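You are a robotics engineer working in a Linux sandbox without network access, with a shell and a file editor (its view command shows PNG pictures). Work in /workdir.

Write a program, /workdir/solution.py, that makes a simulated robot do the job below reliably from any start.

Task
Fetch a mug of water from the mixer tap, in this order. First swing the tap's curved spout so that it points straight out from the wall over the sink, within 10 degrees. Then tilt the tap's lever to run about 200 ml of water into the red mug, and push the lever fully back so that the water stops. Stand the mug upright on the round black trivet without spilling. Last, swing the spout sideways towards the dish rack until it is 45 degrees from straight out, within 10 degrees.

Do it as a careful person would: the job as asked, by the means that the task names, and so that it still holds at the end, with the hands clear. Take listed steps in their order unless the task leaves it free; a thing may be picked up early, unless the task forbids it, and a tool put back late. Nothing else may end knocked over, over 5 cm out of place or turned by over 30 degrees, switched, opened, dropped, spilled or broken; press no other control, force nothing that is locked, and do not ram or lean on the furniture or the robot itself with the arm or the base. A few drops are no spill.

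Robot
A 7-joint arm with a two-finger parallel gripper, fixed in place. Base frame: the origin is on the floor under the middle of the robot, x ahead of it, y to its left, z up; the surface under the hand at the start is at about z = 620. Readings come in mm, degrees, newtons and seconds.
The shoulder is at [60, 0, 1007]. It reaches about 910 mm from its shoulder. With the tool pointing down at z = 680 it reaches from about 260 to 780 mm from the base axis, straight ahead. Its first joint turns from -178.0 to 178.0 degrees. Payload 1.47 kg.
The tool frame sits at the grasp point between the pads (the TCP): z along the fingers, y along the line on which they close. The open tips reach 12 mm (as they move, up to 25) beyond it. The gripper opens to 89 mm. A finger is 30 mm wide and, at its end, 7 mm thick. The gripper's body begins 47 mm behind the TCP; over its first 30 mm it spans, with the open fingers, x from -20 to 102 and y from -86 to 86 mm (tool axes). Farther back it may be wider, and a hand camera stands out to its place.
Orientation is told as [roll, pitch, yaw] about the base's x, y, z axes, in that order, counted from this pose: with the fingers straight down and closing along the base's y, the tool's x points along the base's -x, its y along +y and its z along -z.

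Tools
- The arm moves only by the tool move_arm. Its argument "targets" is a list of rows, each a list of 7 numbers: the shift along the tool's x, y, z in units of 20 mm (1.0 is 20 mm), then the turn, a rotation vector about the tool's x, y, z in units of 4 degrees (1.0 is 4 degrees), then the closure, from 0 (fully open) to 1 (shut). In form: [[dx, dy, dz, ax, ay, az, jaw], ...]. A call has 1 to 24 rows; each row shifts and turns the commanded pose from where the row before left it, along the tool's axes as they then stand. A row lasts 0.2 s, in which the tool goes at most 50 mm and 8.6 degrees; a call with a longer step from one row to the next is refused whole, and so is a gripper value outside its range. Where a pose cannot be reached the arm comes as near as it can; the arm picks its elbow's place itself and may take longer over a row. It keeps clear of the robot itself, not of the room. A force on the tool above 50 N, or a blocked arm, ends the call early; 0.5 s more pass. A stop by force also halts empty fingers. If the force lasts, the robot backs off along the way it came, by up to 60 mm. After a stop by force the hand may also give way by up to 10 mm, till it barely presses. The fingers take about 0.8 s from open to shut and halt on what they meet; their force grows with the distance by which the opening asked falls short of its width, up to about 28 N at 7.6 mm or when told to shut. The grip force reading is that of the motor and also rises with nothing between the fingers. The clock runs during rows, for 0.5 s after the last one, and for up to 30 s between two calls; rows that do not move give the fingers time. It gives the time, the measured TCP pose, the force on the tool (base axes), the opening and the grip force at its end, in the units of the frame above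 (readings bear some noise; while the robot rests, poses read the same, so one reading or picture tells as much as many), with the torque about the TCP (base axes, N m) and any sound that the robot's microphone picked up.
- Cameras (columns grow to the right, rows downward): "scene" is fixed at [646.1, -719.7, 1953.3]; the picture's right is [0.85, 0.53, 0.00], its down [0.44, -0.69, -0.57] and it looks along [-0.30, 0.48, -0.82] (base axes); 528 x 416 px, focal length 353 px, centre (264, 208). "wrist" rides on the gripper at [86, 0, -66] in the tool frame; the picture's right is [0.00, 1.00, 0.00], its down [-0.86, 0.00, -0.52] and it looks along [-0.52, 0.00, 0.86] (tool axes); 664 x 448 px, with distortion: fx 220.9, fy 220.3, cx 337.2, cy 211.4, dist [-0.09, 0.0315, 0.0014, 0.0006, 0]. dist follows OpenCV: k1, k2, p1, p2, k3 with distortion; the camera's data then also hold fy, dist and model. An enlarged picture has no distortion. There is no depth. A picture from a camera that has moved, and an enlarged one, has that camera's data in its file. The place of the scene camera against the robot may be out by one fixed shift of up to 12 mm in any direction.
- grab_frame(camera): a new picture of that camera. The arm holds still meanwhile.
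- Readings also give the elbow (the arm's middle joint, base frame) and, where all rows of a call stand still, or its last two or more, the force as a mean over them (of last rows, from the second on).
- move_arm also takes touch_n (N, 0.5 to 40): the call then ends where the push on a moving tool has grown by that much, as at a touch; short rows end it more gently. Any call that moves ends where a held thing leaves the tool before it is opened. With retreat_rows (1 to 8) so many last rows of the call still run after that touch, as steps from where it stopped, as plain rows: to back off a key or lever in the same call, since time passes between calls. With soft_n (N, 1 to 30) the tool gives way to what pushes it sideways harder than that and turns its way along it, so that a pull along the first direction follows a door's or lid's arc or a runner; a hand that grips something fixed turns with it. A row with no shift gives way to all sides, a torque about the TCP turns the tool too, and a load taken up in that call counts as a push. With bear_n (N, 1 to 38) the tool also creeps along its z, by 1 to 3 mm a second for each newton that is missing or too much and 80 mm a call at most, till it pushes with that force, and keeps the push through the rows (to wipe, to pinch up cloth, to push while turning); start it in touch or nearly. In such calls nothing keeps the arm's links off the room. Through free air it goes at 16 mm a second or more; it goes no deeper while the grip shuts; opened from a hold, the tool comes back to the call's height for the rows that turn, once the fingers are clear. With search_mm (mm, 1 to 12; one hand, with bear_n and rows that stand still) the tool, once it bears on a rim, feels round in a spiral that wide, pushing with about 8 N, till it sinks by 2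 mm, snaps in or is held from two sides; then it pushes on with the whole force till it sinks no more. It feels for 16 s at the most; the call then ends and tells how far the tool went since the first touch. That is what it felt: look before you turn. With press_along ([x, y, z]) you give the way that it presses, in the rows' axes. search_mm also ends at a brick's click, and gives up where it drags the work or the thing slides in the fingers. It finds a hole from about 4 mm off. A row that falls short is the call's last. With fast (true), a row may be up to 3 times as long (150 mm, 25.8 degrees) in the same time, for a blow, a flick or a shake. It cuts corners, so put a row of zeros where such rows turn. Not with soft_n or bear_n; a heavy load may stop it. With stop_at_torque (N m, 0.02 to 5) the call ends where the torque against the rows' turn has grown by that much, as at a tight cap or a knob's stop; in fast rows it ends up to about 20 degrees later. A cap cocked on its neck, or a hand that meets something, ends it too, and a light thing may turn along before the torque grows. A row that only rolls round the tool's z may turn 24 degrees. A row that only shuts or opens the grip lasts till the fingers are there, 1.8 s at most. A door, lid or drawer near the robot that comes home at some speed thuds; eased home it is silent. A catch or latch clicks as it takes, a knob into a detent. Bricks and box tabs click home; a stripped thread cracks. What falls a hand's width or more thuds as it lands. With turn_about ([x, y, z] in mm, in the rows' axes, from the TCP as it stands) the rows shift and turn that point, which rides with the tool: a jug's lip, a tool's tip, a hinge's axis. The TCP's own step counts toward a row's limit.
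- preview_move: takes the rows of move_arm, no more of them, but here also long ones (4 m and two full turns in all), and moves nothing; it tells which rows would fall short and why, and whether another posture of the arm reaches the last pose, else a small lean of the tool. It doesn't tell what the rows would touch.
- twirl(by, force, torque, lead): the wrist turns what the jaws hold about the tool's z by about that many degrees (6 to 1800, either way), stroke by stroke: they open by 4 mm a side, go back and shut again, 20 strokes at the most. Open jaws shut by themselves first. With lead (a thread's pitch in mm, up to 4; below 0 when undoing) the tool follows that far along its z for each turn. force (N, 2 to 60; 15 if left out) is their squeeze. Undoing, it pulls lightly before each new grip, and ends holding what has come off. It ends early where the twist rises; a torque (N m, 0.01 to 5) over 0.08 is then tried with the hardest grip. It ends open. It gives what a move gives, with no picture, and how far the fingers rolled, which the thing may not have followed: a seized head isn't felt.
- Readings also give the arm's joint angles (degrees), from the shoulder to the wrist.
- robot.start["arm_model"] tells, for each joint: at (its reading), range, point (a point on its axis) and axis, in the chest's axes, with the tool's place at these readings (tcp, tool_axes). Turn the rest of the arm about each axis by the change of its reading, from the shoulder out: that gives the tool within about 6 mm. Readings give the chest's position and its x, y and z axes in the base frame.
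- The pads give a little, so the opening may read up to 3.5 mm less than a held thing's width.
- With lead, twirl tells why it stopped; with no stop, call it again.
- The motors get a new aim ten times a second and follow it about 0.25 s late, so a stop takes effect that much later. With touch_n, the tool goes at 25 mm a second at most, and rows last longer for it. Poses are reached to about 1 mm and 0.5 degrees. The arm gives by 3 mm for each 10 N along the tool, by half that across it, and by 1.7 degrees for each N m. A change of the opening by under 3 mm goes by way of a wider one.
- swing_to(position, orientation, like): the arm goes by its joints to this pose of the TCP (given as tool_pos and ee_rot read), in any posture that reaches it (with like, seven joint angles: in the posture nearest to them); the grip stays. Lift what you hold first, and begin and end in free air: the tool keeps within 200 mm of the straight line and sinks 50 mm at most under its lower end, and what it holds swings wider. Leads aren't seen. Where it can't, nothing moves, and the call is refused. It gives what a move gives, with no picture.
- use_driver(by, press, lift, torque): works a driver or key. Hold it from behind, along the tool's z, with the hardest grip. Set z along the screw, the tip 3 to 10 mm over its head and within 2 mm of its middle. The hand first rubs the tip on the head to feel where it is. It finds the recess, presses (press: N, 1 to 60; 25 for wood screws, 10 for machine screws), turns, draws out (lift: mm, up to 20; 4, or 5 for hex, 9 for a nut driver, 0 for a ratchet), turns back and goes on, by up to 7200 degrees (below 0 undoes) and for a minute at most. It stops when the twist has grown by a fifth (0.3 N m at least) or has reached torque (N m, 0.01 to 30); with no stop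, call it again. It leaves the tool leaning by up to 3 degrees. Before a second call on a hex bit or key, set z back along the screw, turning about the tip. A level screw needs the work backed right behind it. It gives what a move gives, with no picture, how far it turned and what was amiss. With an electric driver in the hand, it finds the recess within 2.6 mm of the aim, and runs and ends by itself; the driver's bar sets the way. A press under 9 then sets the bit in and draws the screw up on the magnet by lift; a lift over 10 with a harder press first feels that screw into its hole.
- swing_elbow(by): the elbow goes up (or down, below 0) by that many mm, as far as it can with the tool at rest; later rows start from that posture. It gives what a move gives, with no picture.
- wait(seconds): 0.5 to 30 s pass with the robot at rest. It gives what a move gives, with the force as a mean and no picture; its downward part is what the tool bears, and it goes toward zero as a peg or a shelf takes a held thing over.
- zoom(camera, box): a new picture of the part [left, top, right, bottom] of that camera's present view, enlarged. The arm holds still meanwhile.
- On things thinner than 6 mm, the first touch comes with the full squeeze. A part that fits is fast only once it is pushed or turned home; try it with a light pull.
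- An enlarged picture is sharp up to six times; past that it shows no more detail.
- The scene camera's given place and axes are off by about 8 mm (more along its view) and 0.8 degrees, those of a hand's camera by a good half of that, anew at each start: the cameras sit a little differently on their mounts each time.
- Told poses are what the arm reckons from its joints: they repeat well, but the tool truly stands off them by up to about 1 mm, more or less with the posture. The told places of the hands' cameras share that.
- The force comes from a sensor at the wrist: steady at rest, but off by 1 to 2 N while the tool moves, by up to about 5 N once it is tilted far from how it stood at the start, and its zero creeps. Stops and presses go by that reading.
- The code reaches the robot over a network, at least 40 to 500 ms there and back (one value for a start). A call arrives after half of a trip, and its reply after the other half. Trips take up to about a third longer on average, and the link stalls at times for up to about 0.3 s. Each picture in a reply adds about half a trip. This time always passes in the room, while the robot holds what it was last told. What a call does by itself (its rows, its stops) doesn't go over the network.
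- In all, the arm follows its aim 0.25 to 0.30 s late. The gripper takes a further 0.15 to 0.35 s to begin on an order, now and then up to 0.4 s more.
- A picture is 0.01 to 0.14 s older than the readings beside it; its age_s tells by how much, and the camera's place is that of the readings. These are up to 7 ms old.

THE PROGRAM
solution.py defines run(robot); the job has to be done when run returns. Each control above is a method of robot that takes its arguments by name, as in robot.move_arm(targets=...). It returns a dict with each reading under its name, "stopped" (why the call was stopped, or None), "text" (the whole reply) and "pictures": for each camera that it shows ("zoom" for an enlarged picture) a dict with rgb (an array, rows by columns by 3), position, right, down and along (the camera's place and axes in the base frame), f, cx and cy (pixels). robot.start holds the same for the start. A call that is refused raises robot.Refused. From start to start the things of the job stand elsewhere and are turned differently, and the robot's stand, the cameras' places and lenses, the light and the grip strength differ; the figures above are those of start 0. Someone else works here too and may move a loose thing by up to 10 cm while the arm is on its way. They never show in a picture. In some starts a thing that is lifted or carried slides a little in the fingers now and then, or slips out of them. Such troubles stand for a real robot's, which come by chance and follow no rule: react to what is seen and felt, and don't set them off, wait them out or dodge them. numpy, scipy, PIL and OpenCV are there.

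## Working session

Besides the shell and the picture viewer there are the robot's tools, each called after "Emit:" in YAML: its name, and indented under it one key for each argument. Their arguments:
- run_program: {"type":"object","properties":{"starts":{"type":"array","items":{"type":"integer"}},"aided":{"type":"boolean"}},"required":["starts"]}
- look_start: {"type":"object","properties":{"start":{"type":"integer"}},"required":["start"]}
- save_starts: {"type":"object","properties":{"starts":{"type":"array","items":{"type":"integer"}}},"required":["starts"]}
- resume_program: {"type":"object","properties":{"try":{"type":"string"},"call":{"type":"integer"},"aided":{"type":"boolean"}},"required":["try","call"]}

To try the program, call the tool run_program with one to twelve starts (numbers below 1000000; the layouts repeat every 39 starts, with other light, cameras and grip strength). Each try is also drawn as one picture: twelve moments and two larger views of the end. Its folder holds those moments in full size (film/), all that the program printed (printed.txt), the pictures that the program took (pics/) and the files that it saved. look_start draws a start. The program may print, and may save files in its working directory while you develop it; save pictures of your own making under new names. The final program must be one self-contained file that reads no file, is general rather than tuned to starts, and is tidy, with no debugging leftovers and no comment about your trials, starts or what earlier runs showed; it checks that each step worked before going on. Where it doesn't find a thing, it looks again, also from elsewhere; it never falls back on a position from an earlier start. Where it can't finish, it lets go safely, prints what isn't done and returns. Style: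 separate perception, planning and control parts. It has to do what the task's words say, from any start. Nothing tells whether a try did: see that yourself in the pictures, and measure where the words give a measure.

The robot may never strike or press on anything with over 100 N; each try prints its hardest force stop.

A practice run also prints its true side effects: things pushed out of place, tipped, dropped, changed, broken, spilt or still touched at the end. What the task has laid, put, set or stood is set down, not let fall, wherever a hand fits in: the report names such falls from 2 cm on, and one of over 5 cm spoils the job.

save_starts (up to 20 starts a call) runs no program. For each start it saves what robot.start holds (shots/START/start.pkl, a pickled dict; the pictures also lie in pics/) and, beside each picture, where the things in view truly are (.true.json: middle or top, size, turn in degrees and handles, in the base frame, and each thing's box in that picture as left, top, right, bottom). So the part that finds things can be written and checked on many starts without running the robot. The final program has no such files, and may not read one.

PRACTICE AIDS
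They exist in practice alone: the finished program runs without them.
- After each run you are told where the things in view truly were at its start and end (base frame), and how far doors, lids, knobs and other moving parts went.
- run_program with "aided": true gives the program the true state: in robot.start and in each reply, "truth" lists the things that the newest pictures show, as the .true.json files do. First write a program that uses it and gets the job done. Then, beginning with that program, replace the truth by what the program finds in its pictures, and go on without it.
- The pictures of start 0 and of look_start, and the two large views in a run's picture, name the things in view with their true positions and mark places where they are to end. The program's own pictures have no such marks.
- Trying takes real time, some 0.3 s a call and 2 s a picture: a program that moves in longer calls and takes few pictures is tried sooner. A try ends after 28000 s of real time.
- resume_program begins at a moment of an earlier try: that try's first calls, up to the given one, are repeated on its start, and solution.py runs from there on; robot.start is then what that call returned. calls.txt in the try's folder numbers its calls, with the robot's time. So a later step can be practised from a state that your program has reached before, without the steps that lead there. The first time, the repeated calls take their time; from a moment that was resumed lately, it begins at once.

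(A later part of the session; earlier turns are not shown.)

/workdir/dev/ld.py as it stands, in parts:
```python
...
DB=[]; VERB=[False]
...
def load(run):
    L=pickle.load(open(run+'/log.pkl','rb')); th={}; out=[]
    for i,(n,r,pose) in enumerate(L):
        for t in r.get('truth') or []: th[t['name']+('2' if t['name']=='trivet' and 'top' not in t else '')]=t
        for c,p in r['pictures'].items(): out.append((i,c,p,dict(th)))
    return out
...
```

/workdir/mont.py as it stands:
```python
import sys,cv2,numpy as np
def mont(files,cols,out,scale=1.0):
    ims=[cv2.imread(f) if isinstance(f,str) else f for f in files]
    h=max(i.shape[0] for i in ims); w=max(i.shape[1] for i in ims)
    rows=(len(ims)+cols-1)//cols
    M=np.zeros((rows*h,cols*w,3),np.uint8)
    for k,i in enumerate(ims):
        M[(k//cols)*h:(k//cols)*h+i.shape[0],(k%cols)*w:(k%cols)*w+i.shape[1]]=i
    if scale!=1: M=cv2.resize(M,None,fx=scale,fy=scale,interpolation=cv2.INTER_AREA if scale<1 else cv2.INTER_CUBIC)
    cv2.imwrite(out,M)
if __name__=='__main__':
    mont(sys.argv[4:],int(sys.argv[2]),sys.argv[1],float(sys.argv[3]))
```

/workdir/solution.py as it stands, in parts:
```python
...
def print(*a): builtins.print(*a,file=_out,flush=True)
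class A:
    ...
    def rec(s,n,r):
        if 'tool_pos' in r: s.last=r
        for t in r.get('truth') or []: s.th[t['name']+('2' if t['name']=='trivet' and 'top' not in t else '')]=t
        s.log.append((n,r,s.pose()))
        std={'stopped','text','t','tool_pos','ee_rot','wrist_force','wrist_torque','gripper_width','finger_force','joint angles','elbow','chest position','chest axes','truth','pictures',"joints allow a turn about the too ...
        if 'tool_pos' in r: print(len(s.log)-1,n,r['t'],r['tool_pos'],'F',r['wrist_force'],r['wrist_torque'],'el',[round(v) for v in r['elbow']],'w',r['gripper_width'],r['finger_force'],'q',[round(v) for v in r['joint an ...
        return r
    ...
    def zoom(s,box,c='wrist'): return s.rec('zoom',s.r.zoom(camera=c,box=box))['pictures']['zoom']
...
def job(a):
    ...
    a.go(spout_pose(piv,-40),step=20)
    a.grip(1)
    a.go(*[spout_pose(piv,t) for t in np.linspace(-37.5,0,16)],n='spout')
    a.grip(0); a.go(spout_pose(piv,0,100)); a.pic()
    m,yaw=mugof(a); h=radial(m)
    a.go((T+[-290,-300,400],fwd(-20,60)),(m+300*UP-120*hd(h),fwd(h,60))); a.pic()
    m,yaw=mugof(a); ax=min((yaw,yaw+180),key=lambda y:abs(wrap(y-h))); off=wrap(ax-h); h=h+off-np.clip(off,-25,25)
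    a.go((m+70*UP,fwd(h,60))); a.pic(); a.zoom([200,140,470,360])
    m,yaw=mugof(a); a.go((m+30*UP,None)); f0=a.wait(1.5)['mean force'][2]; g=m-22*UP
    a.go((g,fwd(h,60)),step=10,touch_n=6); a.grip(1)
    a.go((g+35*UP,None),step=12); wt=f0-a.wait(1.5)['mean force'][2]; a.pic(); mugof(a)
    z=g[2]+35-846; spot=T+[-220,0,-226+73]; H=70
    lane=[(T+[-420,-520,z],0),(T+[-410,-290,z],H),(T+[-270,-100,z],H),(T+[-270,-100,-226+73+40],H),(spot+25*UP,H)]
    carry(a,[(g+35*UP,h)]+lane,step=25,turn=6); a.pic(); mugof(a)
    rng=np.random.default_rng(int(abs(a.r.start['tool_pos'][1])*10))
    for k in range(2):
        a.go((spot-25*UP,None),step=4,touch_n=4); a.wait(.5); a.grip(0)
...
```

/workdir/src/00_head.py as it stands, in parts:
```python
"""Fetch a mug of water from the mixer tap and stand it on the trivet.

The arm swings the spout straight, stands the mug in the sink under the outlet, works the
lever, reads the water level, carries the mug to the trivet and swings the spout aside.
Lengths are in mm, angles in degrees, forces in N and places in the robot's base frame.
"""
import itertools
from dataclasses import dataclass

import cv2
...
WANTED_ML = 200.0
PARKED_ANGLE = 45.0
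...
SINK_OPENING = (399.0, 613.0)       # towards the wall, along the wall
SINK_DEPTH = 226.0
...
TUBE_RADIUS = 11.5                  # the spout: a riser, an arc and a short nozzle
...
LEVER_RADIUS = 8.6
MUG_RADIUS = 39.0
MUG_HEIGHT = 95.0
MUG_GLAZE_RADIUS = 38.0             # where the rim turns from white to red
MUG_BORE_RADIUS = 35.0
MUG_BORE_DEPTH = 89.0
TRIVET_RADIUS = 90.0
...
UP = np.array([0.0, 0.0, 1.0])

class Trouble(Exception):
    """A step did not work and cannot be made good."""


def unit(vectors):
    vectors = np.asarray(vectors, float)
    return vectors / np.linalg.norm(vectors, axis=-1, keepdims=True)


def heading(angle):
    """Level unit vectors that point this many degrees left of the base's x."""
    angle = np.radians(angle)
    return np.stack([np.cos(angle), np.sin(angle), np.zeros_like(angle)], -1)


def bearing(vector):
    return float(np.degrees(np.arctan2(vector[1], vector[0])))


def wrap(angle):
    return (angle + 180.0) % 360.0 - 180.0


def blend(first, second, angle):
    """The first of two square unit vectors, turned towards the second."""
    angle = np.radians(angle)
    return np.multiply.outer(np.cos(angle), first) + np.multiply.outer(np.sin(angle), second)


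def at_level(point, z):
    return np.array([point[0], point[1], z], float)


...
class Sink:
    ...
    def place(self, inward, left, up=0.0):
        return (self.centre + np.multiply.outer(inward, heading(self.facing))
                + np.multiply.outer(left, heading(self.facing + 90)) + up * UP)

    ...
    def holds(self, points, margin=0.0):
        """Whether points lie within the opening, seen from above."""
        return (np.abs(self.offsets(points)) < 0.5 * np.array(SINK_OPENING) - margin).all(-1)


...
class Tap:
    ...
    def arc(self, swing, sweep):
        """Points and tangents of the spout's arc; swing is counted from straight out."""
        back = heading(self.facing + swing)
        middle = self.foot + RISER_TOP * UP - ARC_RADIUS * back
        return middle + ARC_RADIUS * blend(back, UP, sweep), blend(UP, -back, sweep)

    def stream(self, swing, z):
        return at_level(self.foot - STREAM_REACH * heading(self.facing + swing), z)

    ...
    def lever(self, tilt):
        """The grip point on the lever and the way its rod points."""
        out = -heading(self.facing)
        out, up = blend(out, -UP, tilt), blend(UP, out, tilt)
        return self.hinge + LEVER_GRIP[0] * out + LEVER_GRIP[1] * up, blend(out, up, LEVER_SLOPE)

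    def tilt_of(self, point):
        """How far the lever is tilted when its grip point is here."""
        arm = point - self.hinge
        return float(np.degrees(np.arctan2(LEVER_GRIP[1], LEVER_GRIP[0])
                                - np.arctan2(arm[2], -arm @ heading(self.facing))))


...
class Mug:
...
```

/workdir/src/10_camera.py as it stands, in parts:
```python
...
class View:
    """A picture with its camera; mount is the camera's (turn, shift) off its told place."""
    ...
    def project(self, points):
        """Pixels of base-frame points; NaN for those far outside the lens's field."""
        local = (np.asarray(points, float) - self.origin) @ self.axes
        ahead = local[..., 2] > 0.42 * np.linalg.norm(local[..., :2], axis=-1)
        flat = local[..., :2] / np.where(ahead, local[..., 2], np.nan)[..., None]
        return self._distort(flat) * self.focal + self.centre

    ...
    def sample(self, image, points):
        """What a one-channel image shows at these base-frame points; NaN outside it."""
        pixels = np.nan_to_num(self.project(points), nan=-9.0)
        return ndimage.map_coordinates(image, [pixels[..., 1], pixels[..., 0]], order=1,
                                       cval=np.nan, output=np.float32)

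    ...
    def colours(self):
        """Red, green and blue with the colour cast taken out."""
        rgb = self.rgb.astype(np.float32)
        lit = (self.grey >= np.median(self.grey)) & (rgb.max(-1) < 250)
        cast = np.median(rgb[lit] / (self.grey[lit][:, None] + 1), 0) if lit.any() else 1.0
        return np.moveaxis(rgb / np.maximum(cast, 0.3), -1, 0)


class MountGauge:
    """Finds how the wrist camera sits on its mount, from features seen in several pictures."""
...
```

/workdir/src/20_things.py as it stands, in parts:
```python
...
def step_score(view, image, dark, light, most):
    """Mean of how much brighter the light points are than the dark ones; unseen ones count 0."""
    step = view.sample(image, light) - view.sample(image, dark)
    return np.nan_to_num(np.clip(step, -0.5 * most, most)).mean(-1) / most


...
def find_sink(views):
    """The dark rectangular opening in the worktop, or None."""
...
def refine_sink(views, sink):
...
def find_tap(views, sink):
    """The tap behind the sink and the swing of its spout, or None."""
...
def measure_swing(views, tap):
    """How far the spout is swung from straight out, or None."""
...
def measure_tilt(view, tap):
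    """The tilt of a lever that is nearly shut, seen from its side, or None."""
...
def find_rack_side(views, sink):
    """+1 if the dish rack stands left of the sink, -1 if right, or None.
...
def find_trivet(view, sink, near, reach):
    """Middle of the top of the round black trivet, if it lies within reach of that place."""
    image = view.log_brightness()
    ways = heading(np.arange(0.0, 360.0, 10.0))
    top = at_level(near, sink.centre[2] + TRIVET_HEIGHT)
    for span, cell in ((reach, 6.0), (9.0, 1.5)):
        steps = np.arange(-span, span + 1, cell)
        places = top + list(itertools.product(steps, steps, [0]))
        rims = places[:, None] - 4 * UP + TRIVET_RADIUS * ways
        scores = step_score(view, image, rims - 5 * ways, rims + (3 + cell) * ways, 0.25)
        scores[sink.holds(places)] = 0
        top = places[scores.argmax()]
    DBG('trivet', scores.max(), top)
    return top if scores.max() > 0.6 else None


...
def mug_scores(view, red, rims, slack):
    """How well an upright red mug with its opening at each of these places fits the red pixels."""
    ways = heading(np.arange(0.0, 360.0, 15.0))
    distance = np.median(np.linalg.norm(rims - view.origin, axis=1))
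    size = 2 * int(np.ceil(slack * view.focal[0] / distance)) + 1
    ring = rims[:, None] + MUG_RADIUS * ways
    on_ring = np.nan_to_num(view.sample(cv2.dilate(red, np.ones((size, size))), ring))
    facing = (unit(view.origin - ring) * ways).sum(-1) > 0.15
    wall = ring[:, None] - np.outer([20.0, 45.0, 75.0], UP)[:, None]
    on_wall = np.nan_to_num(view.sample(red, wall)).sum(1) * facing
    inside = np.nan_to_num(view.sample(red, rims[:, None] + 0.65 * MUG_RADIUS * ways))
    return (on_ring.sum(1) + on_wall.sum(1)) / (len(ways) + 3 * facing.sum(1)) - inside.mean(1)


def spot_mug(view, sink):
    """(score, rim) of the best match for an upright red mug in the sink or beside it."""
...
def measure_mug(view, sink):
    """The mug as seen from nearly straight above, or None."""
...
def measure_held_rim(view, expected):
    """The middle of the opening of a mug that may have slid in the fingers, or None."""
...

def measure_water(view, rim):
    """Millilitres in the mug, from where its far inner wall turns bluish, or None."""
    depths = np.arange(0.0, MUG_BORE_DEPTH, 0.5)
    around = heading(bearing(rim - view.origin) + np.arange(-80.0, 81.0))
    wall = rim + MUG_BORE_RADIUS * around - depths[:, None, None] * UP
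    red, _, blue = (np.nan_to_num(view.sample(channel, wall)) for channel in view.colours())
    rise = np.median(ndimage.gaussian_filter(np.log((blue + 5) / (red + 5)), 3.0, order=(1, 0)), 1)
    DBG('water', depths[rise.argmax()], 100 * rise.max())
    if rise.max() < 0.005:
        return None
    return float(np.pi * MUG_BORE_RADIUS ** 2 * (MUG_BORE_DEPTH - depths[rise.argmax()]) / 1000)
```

View /workdir/view/a.png

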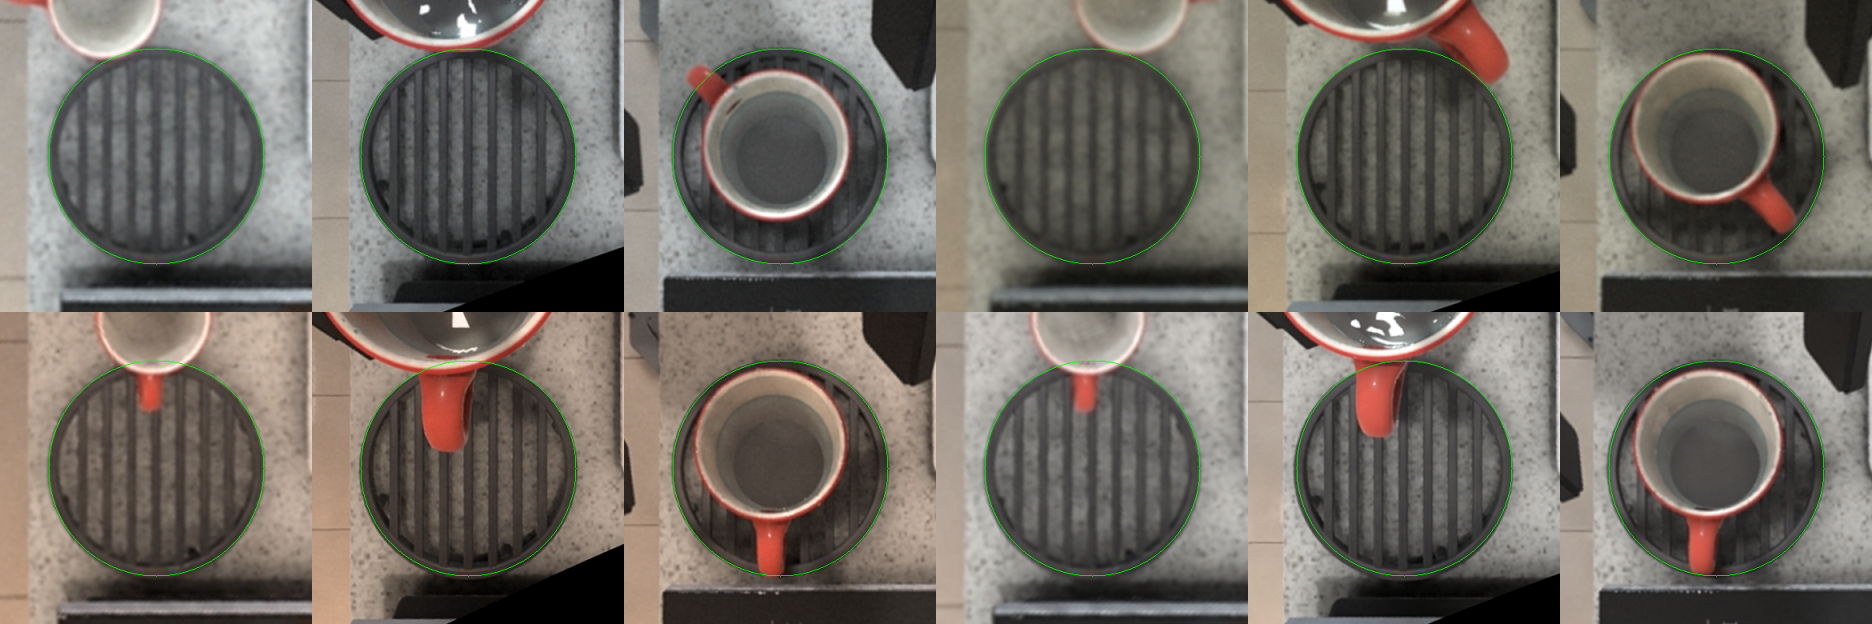

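```bash
cd /workdir && python - <<'E'
s=open('src/20_things.py').read()
s=s.replace("scores = step_score(view, image, rims - 5 * ways, rims + (3 + cell) * ways, 0.25)\n        scores[sink.holds(places)] = 0",
"scores = step_score(view, image, rims - 4 * ways, rims + (2 + cell) * ways, 0.25)\n        scores[sink.holds(places, -0.9 * TRIVET_RADIUS)] = 0")
a=s.index('def measure_water')
s=s[:a]+'''def measure_water(view, rim):
    """Millilitres in the mug, or None. Water turns the inner wall bluish; a dry bottom is dark."""
    depths = np.arange(0.0, MUG_BORE_DEPTH, 0.5)
    ways = heading(bearing(rim - view.origin) + np.arange(-80.0, 81.0))
    wall = rim + MUG_BORE_RADIUS * ways - depths[:, None, None] * UP
    red, _, blue = (np.nan_to_num(view.sample(channel, wall)) for channel in view.colours())
    rise = np.median(ndimage.gaussian_filter(np.log((blue + 5) / (red + 5)), 3.0, order=(1, 0)), 1)
    bottom = view.sample(view.grey, rim + 0.8 * MUG_BORE_RADIUS * ways - MUG_BORE_DEPTH * UP)
    mid_wall = view.sample(view.grey, wall[len(wall) // 2])
    DBG('water', depths[rise.argmax()], 100 * rise.max(), np.median(bottom / (mid_wall + 1)))
    if rise.max() > 0.005:
        return float(np.pi * MUG_BORE_RADIUS ** 2 * (MUG_BORE_DEPTH - depths[rise.argmax()]) / 1000)
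    return 0.0 if np.median(bottom / (mid_wall + 1)) < 0.65 else None


'''
open('src/20_things.py','w').write(s)
h=open('src/00_head.py').read()
h=h.replace("import itertools\n","import itertools\nfrom contextlib import contextmanager\n")
h=h.replace('''class Trouble(Exception):
    """A step did not work and cannot be made good."""
''','''class Trouble(Exception):
    """A step did not work and cannot be made good."""


class Setback(Trouble):
    """A step did not work, but the hand is free again and may try once more."""
''')
h=h.replace("MUG_RADIUS = 39.0\n","LEVER_PLAY = 1.3                    # tilt at which the water starts\nFLOW = 3.75                         # ml a second for each degree beyond that\nMUG_RADIUS = 39.0\n")
open('src/00_head.py','w').write(h)
E
cat > src/30_plan.py <<'E'
# ---------------------------------------------------------------- planning

GRIP_DEPTH = 22.0       # the pads hold the mug this far below its rim
HOVER = 92.0            # the hand looks into the mug from this far above its grip
LIFT = 35.0             # the mug travels this far above what is under it
STAND_OFF = 110.0       # the hand looks at the spout and the lever from this far back
HOME_PUSH = 3.0         # the lever is pushed this far past its stop
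ROW_TIME = 0.2
MAX_ROWS = 24


@dataclass
class Pose:
    position: np.ndarray
    axes: np.ndarray        # the tool's x, y and z as columns

    def moved(self, shift):
        return Pose(self.position + shift, self.axes)

    def backed(self, distance, aside=0.0):
        return self.moved(self.axes @ [0.0, aside, -distance])

    def step_to(self, other):
        """The shift and the rotation vector that lead to the other pose, in this pose's axes."""
        return ((other.position - self.position) @ self.axes,
                Rotation.from_matrix(self.axes.T @ other.axes).as_rotvec(degrees=True))

    def stepped(self, shift, turn):
        return Pose(self.position + self.axes @ shift,
                    self.axes @ Rotation.from_rotvec(turn, degrees=True).as_matrix())

    def is_near(self, other, distance, angle):
        shift, turn = self.step_to(other)
        return np.linalg.norm(shift) < distance and np.linalg.norm(turn) < angle


def aimed(position, along, camera_side):
    z = unit(along)
    x = unit(camera_side - z * (camera_side @ z))
    return Pose(np.asarray(position, float), np.column_stack([x, np.cross(z, x), z]))


def stooped(position, towards, dip=60.0):
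    """The fingers point along a bearing and downwards, and close on a level line."""
    return aimed(position, blend(heading(towards), -UP, dip), UP)


def subdivided(start, poses, pace):
    """The way through these poses in steps of at most pace = (mm, degrees)."""
    steps = []
    for before, after in zip([start, *poses], poses):
        shift, turn = before.step_to(after)
        size = max(np.linalg.norm(shift) / pace[0], np.linalg.norm(turn) / pace[1])
        count = max(1, int(np.ceil(size - 1e-6)))
        steps += [before.stepped(shift * k / count, turn * k / count) for k in range(1, count + 1)]
    return steps


def tap_lookouts(sink):
    """Poses above the sink that show the tap from several sides."""
    return [stooped(sink.place(inward, left, 420.0), sink.facing + turn, dip)
            for inward, left, turn, dip in ((-40, -270, 40, 35), (-40, 120, -40, 40),
                                            (-90, -60, 5, 45), (-20, -200, 40, 45))]


def pour_tilts(millilitres):
    """The lever's tilt row by row: open, hold, push home. One call takes it all, so that
    no delay on the network can leave the water running."""
    ramp_rows = 3
    hold_rows = min(MAX_ROWS - 2 * ramp_rows, int(millilitres / 6))
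    tilts = np.arange(4.0, 17.0, 0.1)
    running = tilts - LEVER_PLAY
    poured = FLOW * running * ROW_TIME * (hold_rows + ramp_rows * running / (tilts + HOME_PUSH))
    tilt = np.interp(millilitres, poured, tilts)
    ramp = np.linspace(-HOME_PUSH, tilt, ramp_rows + 1)
    return [*ramp[1:], *[tilt] * hold_rows, *ramp[-2::-1]]


class Routes:
    """Grips and free ways for the hand. side is +1 with the rack left of the sink, else -1.

    Near the tap the wrist keeps to the rack's side, clear of the straight spout.
    """

    def __init__(self, sink, tap, side, shoulder):
        self.sink, self.tap, self.side, self.shoulder = sink, tap, side, shoulder
        self.to_rack = heading(sink.facing + 90 * side)
        self.sink_bearing = sink.facing - 70 * side
        self.mouth = self._by_stream(40, 110, 30)
        self.gate = self._by_stream(20, 150, 200, dip=45.0)
        self.crossing = stooped(sink.place(-40, 310 * side, 400), sink.facing + 20 * side)

    def _by_stream(self, outward, aside, up, dip=60.0):
        position = (self.tap.stream(0.0, self.sink.centre[2] + up)
                    - outward * heading(self.sink.facing) + aside * self.to_rack)
        return stooped(position, self.sink_bearing, dip)

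    def _past_sink(self, point):
        return (point - self.sink.centre) @ self.to_rack - 0.5 * SINK_OPENING[1]

    def on_strip(self, past_sink):
        """A place on the strip of worktop that runs from the sink along the rack's front."""
        return self.sink.place(35 - 0.5 * SINK_OPENING[0], self.side * (0.5 * SINK_OPENING[1] + past_sink))

    def floor_under(self, point):
        return at_level(point, self.sink.centre[2] - SINK_DEPTH * self.sink.holds(point))

    def easy_bearing(self, point):
        """The bearing in which the hand best holds the mug at this place."""
        return np.interp(self._past_sink(point), [0, 220, 360],
                         [self.sink_bearing, self.sink.facing, bearing(point - self.shoulder)])

    def spout_grip(self, swing):
        return stooped(self.tap.arc(swing, 145.0)[0], self.tap.facing + swing, 42.0).backed(-3.0)

    def lever_grip(self, tilt):
        grip, rod = self.tap.lever(tilt)
        return aimed(grip, blend(-self.to_rack, -rod, 30.0), -rod)

    def mug_grip(self, mug):
        """A grip across the rim, with the fingers off the handle and the hand off the sink's walls."""
        for turn in sorted(range(-70, 71, 2), key=abs):
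            towards = self.easy_bearing(mug.rim) + turn
            grip = stooped(mug.rim - GRIP_DEPTH * UP, towards)
            if (mug.handle is None or abs(wrap(2 * (towards - mug.handle))) < 56) and self._fits(grip):
                return grip
        raise Trouble("the hand has no room to grip the mug")

    def _fits(self, pose):
        hull = np.array([*itertools.product((-20, 100), (-86, 86), (-60,)),
                         *itertools.product((-50, 50), (-50, 50), (-110, -160, -210))], float)
        points = pose.position + hull @ pose.axes.T
        return self.sink.holds(points[points[:, 2] < self.sink.centre[2] + 10], 8.0).all()

    def carrying(self, spot, height):
        """The pose that holds the mug this high above a spot."""
        return stooped(spot + (height + MUG_HEIGHT - GRIP_DEPTH) * UP, self.easy_bearing(spot))

    def before_trivet(self, top, distance):
        """A pose from which the camera sees the trivet past the mug in the hand."""
        return self.carrying(top, LIFT - 5).moved(-distance * self.to_rack)

    def lookout(self, place):
        if self.sink.holds(place):
            return self.gate
        towards = bearing(place - self.shoulder)
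        return stooped(at_level(place, self.sink.centre[2] + 395) - 120 * heading(towards), towards)

    def passage(self, start, end):
        """Poses that the empty hand passes between two places."""
        start_low, end_low = (point[2] < self.sink.centre[2] for point in (start, end))
        if start_low == end_low:
            return []
        return [self.mouth, self.gate] if start_low else [self.gate, self.mouth]

    def lane(self, start, end):
        """Poses that the mug passes between two places: straight up or down beside the
        stream, and low along the strip in front of the rack."""
        if self._past_sink(start) > self._past_sink(end):
            return self.lane(end, start)[::-1]
        if self.sink.holds(end):
            return []
        poses = [self.carrying(self.on_strip(past), LIFT) for past in (0.0, 220.0)
                 if self._past_sink(start) < past < self._past_sink(end)]
        if self.sink.holds(start):
            height = LIFT + MUG_HEIGHT - GRIP_DEPTH
            poses = [self._by_stream(50, 100, height - depth) for depth in (SINK_DEPTH, 0)] + poses
        return poses


E
cat > src/40_control.py <<'E'
# ---------------------------------------------------------------- control

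BRISK = (40.0, 8.0)     # paces, in mm and degrees a row
STEADY = (20.0, 5.0)
SLOW = (10.0, 2.5)
CREEP = (2.5, 1.0)
OPEN, HALF_OPEN, SHUT = 0.0, 0.5, 1.0
ELBOW_UP = [0.0, -35.0, 0.0, 105.0, 0.0, 85.0, 0.0]
FINGERS_DOWN = np.diag([-1.0, 1.0, -1.0])


class Slipped(Trouble):
    """The mug has left the fingers."""


class Arm:
    """Moves the tool through base-frame poses and keeps the newest reading."""

    def __init__(self, robot):
        self.robot = robot
        self.reading = robot.start
        self.closure = OPEN
        self.has_mug = False

    @property
    def pose(self):
        turn = Rotation.from_euler("xyz", self.reading["ee_rot"], degrees=True)
        return Pose(np.array(self.reading["tool_pos"], float), turn.as_matrix() @ FINGERS_DOWN)

    def _call(self, control, **arguments):
        """Returns why the call was stopped, or None."""
        try:
            self.reading = control(**arguments)
        except self.robot.Refused as refusal:
            raise Setback(f"the robot refused a move: {refusal}") from refusal
        if self.has_mug and self.reading["gripper_width"] < 1.7 * MUG_RADIUS:
            self.has_mug = False
            raise Slipped("the mug slipped out of the fingers")
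        return self.reading["stopped"]

    def unfold(self, pose):
        """Go to a pose by the joints, ending with the elbow up."""
        turn = Rotation.from_matrix(pose.axes @ FINGERS_DOWN).as_euler("xyz", degrees=True)
        stopped = self._call(self.robot.swing_to, position=pose.position.tolist(),
                             orientation=turn.tolist(), like=ELBOW_UP)
        if stopped:
            raise Trouble(f"the arm was {stopped}")

    def play(self, commanded, poses, **options):
        """One call with a row for each pose, counted from the pose that is commanded now."""
        steps = [before.step_to(after) for before, after in zip([commanded, *poses], poses)]
        rows = [[*(shift / 20).tolist(), *(turn / 4).tolist(), self.closure] for shift, turn in steps]
        return self._call(self.robot.move_arm, targets=rows, **options)

    def follow(self, poses, pace=BRISK):
        """Go through the poses; nothing is expected to be in the way."""
        while poses:
            poses = subdivided(self.pose, poses, pace)
            part, poses = poses[:MAX_ROWS], poses[MAX_ROWS:]
            stopped = self.play(self.pose, part)
            if stopped or not self.pose.is_near(part[-1], 15.0, 5.0):
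                raise Trouble(f"the arm did not get to its aim ({stopped or 'it fell short'})")

    def feel_to(self, pose, force, pace=SLOW):
        """Go a short way, but stop at a touch; tells whether the way was free."""
        return not self.play(self.pose, subdivided(self.pose, [pose], pace), touch_n=force)

    def grip(self, closure):
        """Move the fingers; returns their opening."""
        self.closure, self.has_mug = closure, False
        self.play(self.pose, [self.pose] * 3)
        return self.reading["gripper_width"]

    def upward_force(self):
        self._call(self.robot.wait, seconds=0.6)
        return self.reading["mean force"][2]


class Camera:
    """The wrist camera. The pictures that it keeps also tell how it sits on its mount."""

    def __init__(self, robot, arm):
        self.robot, self.arm = robot, arm
        self.first_pose = arm.pose
        self.kept = [robot.start["pictures"]["wrist"]]
        self.gauge = MountGauge()
        self.gauge.add(self.kept[0])

    def kept_views(self):
        return [View(picture, self.gauge.mount) for picture in self.kept]

    def wide(self, keep=False):
        picture = self.robot.grab_frame(camera="wrist")["pictures"]["wrist"]
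        if keep:
            self.kept.append(picture)
            self.gauge.add(picture)
        return View(picture, self.gauge.mount)

    def close_up(self, point, radius):
        """An enlarged view of what lies within this radius of a point."""
        lens, pose = View(self.kept[0]), self.arm.pose
        point = self.first_pose.position + self.first_pose.axes @ ((point - pose.position) @ pose.axes)
        size = np.array(lens.grey.shape[::-1])
        half = min(radius * lens.focal[0] / np.linalg.norm(point - lens.origin), 0.4 * size[1])
        middle = np.clip(np.nan_to_num(lens.project(point)), half, size - half)
        box = [int(edge) for edge in (*(middle - half), *(middle + half))]
        return View(self.robot.zoom(camera="wrist", box=box)["pictures"]["zoom"], self.gauge.mount)


def persist(action, tries):
    """Repeat an action until it returns true; a setback uses up a try as well."""
    reason = "it did not work"
    for _ in range(tries):
        try:
            if action():
                return
        except Setback as setback:
            DBG('SETBACK', setback)
            reason = setback
    raise Trouble(f"{reason}, in {tries} tries")


class Job:
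    """The steps of the task, and what has been seen of the kitchen so far."""

    def __init__(self, robot):
        self.arm = Arm(robot)
        self.camera = Camera(robot, self.arm)
        self.shoulder = np.array(robot.start["chest position"], float) + [60.0, 0.0, 0.0]
        self.sink = self.tap = self.swing = self.routes = None
        self.mug = self.trivet = self.water = None

    def go(self, pose):
        self.arm.follow([*self.routes.passage(self.arm.pose.position, pose.position), pose])

    def look_for(self, name, measure, elsewhere):
        """What measure finds from here or, failing that, from the other poses."""
        for pose in [None, *elsewhere]:
            if pose and self.routes:
                self.go(pose)
            elif pose:
                self.arm.follow([pose])
            found = measure()
            if found is not None:
                return found
            DBG('NOT SEEN', name)
        raise Trouble(f"{name} cannot be seen")

    def steps_back(self):
        return [self.arm.pose.backed(15.0, aside) for aside in (15.0, -15.0)]

    # Finding the way about.

    def survey(self):
        """Find the sink, the tap and the side on which the dish rack stands."""
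        overhead = [stooped(self.shoulder + [360.0, left, 295.0], 0.0) for left in (0.0, -120.0, 120.0)]
        untried = iter(overhead)
        persist(lambda: self.arm.unfold(next(untried)) is None, len(overhead))
        self.sink = self.look_for("the sink", self.see_sink, overhead[1:])
        first, second, *others = tap_lookouts(self.sink)
        self.arm.follow([first])
        self.camera.wide(keep=True)
        self.arm.follow([second])
        self.routes = self.look_for("the tap or the dish rack", self.see_tap, others)
        self.go(self.routes.spout_grip(self.swing).backed(STAND_OFF))
        self.routes = self.look_for("the tap", self.see_tap, self.steps_back())

    def see_sink(self):
        self.camera.wide(keep=True)
        return find_sink(self.camera.kept_views())

    def see_tap(self):
        self.camera.wide(keep=True)
        views = self.camera.kept_views()
        sink = refine_sink(views, self.sink) or find_sink(views)
        found = sink and find_tap(views, sink)
        side = found and find_rack_side(views, sink)
        if not side:
            return None
        self.sink, (self.tap, self.swing) = sink, found
        return Routes(sink, self.tap, side, self.shoulder)

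    def find_mug_and_trivet(self):
        score, rim = max((spot_mug(view, self.sink) for view in self.camera.kept_views()),
                         key=lambda spotted: spotted[0])
        places = [self.routes.on_strip(past) for past in (350.0, 500.0, 150.0)]
        first, *others = map(self.routes.lookout, [rim, *places] if score > 0.5 else places)
        self.arm.follow([self.routes.crossing, first])
        self.trivet = self.look_for(
            "the trivet",
            lambda: find_trivet(self.camera.wide(keep=True), self.sink, self.arm.pose.position, 420.0),
            others)
        self.search_mug([first, *others])

    def search_mug(self, lookouts):
        def glance():
            view = self.camera.wide()
            score, rim = spot_mug(view, self.sink)
            if score < 0.55:
                middle = rim if score > 0.1 else self.routes.floor_under(view.origin)
                score, rim = spot_mug(self.camera.close_up(middle, 180.0), self.sink)
            DBG('glance', score, rim)
            return Mug(rim) if score > 0.45 else None

        self.mug = self.look_for("an upright red mug", glance, lookouts)

    def hover_over_mug(self):
        """Follow the mug until the open hand is right above it; returns the view into it."""
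        for _ in range(6):
            grip = self.routes.mug_grip(self.mug)
            if not self.arm.pose.is_near(grip.moved(HOVER * UP), 5.0, 2.0):
                self.go(grip.moved(HOVER * UP))
            view = self.camera.close_up(self.mug.rim, 95.0)
            seen = measure_mug(view, self.sink)
            if seen is None:
                self.search_mug([self.routes.lookout(self.mug.rim), self.routes.gate])
                continue
            self.mug = seen
            if seen.handle is not None and grip.is_near(self.routes.mug_grip(seen), 15.0, 12.0):
                return view
        raise Trouble("the mug and its handle cannot be made out")

    # Working the tap.

    @contextmanager
    def holding(self, name, grip, width):
        """Take hold of a part of the tap; afterwards let go and back away, whatever happened."""
        opening = self.arm.closure
        try:
            if not self.arm.feel_to(grip, 10.0) or abs(self.arm.grip(SHUT) - width) > 5:
                raise Setback(f"the fingers missed {name}")
            yield
        finally:
            self.arm.grip(opening)
            self.arm.follow([self.arm.pose.backed(STAND_OFF)], STEADY)

    def swing_spout(self, goal):
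        def check_or_swing():
            self.swing = self.look_for("the spout", lambda: measure_swing([self.camera.wide()], self.tap),
                                       self.steps_back())
            if abs(self.swing - goal) < 3:
                return True
            swings = np.linspace(self.swing, goal, 2 + int(abs(goal - self.swing) / 2.4))
            first, *arc = map(self.routes.spout_grip, swings)
            self.arm.follow([first.backed(50.0)], STEADY)
            with self.holding("the spout", first, 2 * TUBE_RADIUS):
                self.arm.follow(arc, SLOW)
            return False

        persist(check_or_swing, 4)

    def work_lever(self, tilt_now, tilts):
        """Grip the lever, feel its stop, go through these tilts from there and leave it pushed home."""
        grip, arm = self.routes.lever_grip, self.arm
        arm.follow([grip(tilt_now).backed(50.0)], STEADY)
        with self.holding("the lever", grip(tilt_now), 2 * LEVER_RADIUS):
            arm.play(grip(tilt_now), [grip(tilt) for tilt in np.linspace(tilt_now, -HOME_PUSH, 4)])
            stop = self.tap.tilt_of(arm.pose.position)
            pushed = grip(stop + tilts[-1])
            stopped = arm.play(grip(-HOME_PUSH), [grip(stop + tilt) for tilt in tilts])
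            felt = self.tap.tilt_of(arm.pose.position)
            DBG('lever', stop, max(tilts), felt, arm.reading['wrist_force'])
            if stopped or felt > stop + 0.5:
                again = [grip(tilt) for tilt in np.linspace(felt, stop - HOME_PUSH, 5)]
                arm.play(arm.pose, again)
                pushed = again[-1]
            arm.play(pushed, [grip(stop - 1.0)])

    def run_water(self, millilitres):
        def see_tilt():
            return self.look_for("the lever", lambda: measure_tilt(self.camera.wide(), self.tap),
                                 self.steps_back())

        def check_or_shut():
            tilt = see_tilt() - shut
            if tilt > 1.0:
                self.work_lever(tilt, [-HOME_PUSH])
            return tilt <= 1.0

        self.go(self.routes.gate)
        self.arm.closure = HALF_OPEN
        self.go(self.routes.lever_grip(0.0).backed(STAND_OFF))
        shut = see_tilt()
        try:
            self.work_lever(0.0, pour_tilts(millilitres))
        finally:
            persist(check_or_shut, 3)
            self.go(self.routes.gate)
            self.arm.closure = OPEN

    # Handling the mug.

    def pick_up_mug(self):
        grip = self.routes.mug_grip(self.mug)
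        self.arm.follow([grip.moved(50 * UP)], STEADY)
        if not self.arm.feel_to(grip, 8.0) or abs(self.arm.grip(SHUT) - 2 * MUG_RADIUS) > 5:
            self.let_go_of_mug()
            raise Setback("the fingers missed the mug")
        self.arm.has_mug = True
        self.arm.follow([grip.moved(LIFT * UP)], SLOW)

    def set_down_mug(self, spot):
        """Lower the mug until the spot bears it, allowing for how it has slid, and let go."""
        expected = self.arm.pose.position + GRIP_DEPTH * UP
        rim = measure_held_rim(self.camera.wide(), expected)
        DBG('slid', None if rim is None else rim - expected)
        rest = self.arm.pose.moved(spot + MUG_HEIGHT * UP - (expected if rim is None else rim))
        self.arm.follow([rest.moved((LIFT if rim is None else 20.0) * UP)], STEADY)
        hanging = self.arm.upward_force()
        for depth in (2.0, 5.0, 8.0, 14.0, 22.0):
            self.arm.feel_to(rest.moved(-depth * UP), 7.0, CREEP)
            if self.arm.upward_force() > hanging + 2.0:
                DBG('down', depth, self.arm.pose.position - rest.position, self.arm.reading['mean force'][2] - hanging)
                self.mug = Mug(spot + MUG_HEIGHT * UP)
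                self.let_go_of_mug()
                return
        raise Trouble("nothing bears the mug where it should stand")

    def let_go_of_mug(self):
        self.arm.grip(OPEN)
        self.arm.follow([self.arm.pose.moved(HOVER * UP)], STEADY)

    def move_mug(self, arrival, find_spot):
        """Carry the mug to the arrival pose and stand it on the spot that is found from there."""
        try:
            self.pick_up_mug()
            self.arm.follow([*self.routes.lane(self.mug.rim, arrival.position), arrival], STEADY)
            self.set_down_mug(find_spot())
        except Slipped as slip:
            pose = self.arm.pose
            floor = self.routes.floor_under(pose.position)
            rise = self.routes.carrying(floor, HOVER).position[2] - pose.position[2]
            self.arm.follow([pose.moved(max(rise, 0.0) * UP)], STEADY)
            self.arm.grip(OPEN)
            self.search_mug([self.routes.lookout(floor), self.routes.gate])
            raise Setback(slip) from slip

    def stand_mug_under_outlet(self):
        spot = self.routes.floor_under(self.tap.stream(self.swing, 0.0))

        def check_or_move():
            self.hover_over_mug()
            if np.linalg.norm(self.mug.rim - MUG_HEIGHT * UP - spot) < 12:
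                return True
            self.move_mug(self.routes.carrying(spot, LIFT), lambda: spot)
            return False

        persist(check_or_move, 7)

    def see_trivet(self, elsewhere):
        self.trivet = self.look_for(
            "the trivet", lambda: find_trivet(self.camera.wide(), self.sink, self.trivet, 132.0), elsewhere)
        return self.trivet

    # The task's steps.

    def straighten_spout(self):
        self.survey()
        self.swing_spout(0.0)

    def fill_mug(self):
        def top_up():
            self.stand_mug_under_outlet()
            self.run_water(WANTED_ML - self.water)
            self.water = measure_water(self.hover_over_mug(), self.mug.rim)
            if self.water is None:
                self.water = self.look_for(
                    "the water level",
                    lambda: measure_water(self.camera.close_up(self.mug.rim, 60.0), self.mug.rim),
                    self.steps_back())
            return self.water > 0.9 * WANTED_ML

        self.find_mug_and_trivet()
        self.water = 0.0
        persist(top_up, 4)

    def stand_mug_on_trivet(self):
        def check_or_move():
            self.hover_over_mug()
            if not self.sink.holds(self.mug.rim):
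                self.see_trivet([self.routes.lookout(self.trivet)])
                miss = self.mug.rim - MUG_HEIGHT * UP - self.trivet
                DBG('miss', miss)
                if np.linalg.norm(miss[:2]) < 25 and abs(miss[2]) < 7:
                    return True
                self.hover_over_mug()
            arrival, *others = (self.routes.before_trivet(self.trivet, d) for d in (135.0, 190.0, 245.0))
            self.move_mug(arrival, lambda: self.see_trivet(others))
            return False

        persist(check_or_move, 7)

    def park_spout(self):
        self.arm.follow([self.routes.lookout(self.trivet), self.routes.crossing,
                         self.routes.spout_grip(self.swing).backed(STAND_OFF)])
        self.swing_spout(-self.routes.side * PARKED_ANGLE)

    def give_up(self):
        """Stand a mug that is still in the hand on what is under it."""
        if self.arm.has_mug:
            position = self.arm.pose.position
            over_trivet = np.linalg.norm((position - self.trivet)[:2]) < TRIVET_RADIUS + MUG_RADIUS
            self.set_down_mug(self.trivet if over_trivet else self.routes.floor_under(position))


def run(robot):
    job = Job(robot)
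    steps = [("swing the spout straight out", job.straighten_spout),
             ("run about 200 ml into the mug and shut the tap", job.fill_mug),
             ("stand the mug on the trivet", job.stand_mug_on_trivet),
             ("swing the spout towards the dish rack", job.park_spout)]
    try:
        while steps:
            steps[0][1]()
            steps.pop(0)
        print(f"Done: about {job.water:.0f} ml in the mug, spout {abs(job.swing):.0f} degrees towards the rack.")
    except Trouble as trouble:
        print(f"Stopped because {trouble}. Not done: {'; '.join(name for name, _ in steps)}.")
        try:
            job.give_up()
        except Trouble as further:
            print(f"The mug could not be set down: {further}.")
E
cat > dev/tail.py <<'E'


# ---- dev recorder
import pickle as _pk, traceback as _tb
np.set_printoptions(precision=1, suppress=True, linewidth=170)
_out = open('out.txt', 'w'); _log = []
def DBG(*a):
    print('   #', *[('%.2f' % x if isinstance(x, (float, np.floating)) else {k: round(float(v), 2) for k, v in x.items()} if isinstance(x, dict) else x) for x in a], file=_out, flush=True)
class _Rec:
    def __init__(s, r): s._r = r; s.start = r.start; s.Refused = r.Refused; _log.append(('start', r.start, None))
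    def __getattr__(s, n):
        def f(**k):
            try: r = getattr(s._r, n)(**k)
            except s.Refused as e: print('REFUSED', n, e, file=_out, flush=True); raise
            who = '/'.join(x.name for x in _tb.extract_stack()[-6:-1] if x.name not in ('_call', 'play', '<lambda>', 'persist', 'run', '__enter__', '__exit__'))
            _log.append((n, r, None))
            if 'tool_pos' in r: print(len(_log) - 1, who, len(k.get('targets', [])), r['t'], r['tool_pos'], 'F', r.get('mean force', r['wrist_force']), 'w', r['gripper_width'], 'q', [round(v) for v in r['joint angles']], r['stopped'] and 'STOP ' + r['stopped'][:70], {a: b for a, b in r.items() if a not in _STD and not a.startswith('stopped')}, file=_out, flush=True)
            else: print(len(_log) - 1, who, n, file=_out, flush=True)
            return r
        return f
_STD = {'mean force', 'stopped', 'text', 't', 'tool_pos', 'ee_rot', 'wrist_force', 'wrist_torque', 'gripper_width', 'finger_force', 'joint angles', 'elbow', 'chest position', 'chest axes', 'truth', 'pictures', "joints allow a turn about the tool's z of", 'arm_model'}
_run = run
def run(robot):
    try: _run(_Rec(robot))
    finally: _pk.dump(_log, open('log.pkl', 'wb'))
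E
cat > dev/build.sh <<'E'
#!/bin/bash
cd /workdir
if [ "$1" = final ]; then cat src/*.py | grep -v "^ *DBG(" > solution.py; else cat src/*.py dev/tail.py > solution.py; fi
python -c "compile(open('solution.py').read(),'s','exec')" && wc -l solution.py
E
chmod +x dev/build.sh; dev/build.sh; python - <<'E'
exec(open('/workdir/dev/ld.py').read())
Z=pickle.load(open('/workdir/dev/zooms.pkl','rb'))
print([(measure_water(View(p,M),rim),round(float(DB[-1][-1]),2)) for run,i,p,M,rim,h in Z if i in(19,35,58)])
print(np.array(pour_tilts(200)),np.array(pour_tilts(25)))
E
df -h /workdir | tail -1
```

```text
1201 solution.py
[(0.0, 0.41), (0.0, 0.44), (None, 0.88), (0.0, 0.41), (0.0, 0.42), (0.0, 0.41), (0.0, 0.43), (0.0, 0.41)]
[ 2.82  8.64 14.46 14.46 14.46 14.46 14.46 14.46 14.46 14.46 14.46 14.46 14.46 14.46 14.46 14.46 14.46 14.46 14.46 14.46 14.46  8.64  2.82 -3.  ] [ 0.37  3.75  7.12  7.12  7.12  7.12  7.12  3.75  0.37 -3.  ]
/dev/vda        252G  1.7G   80G   3% /
```

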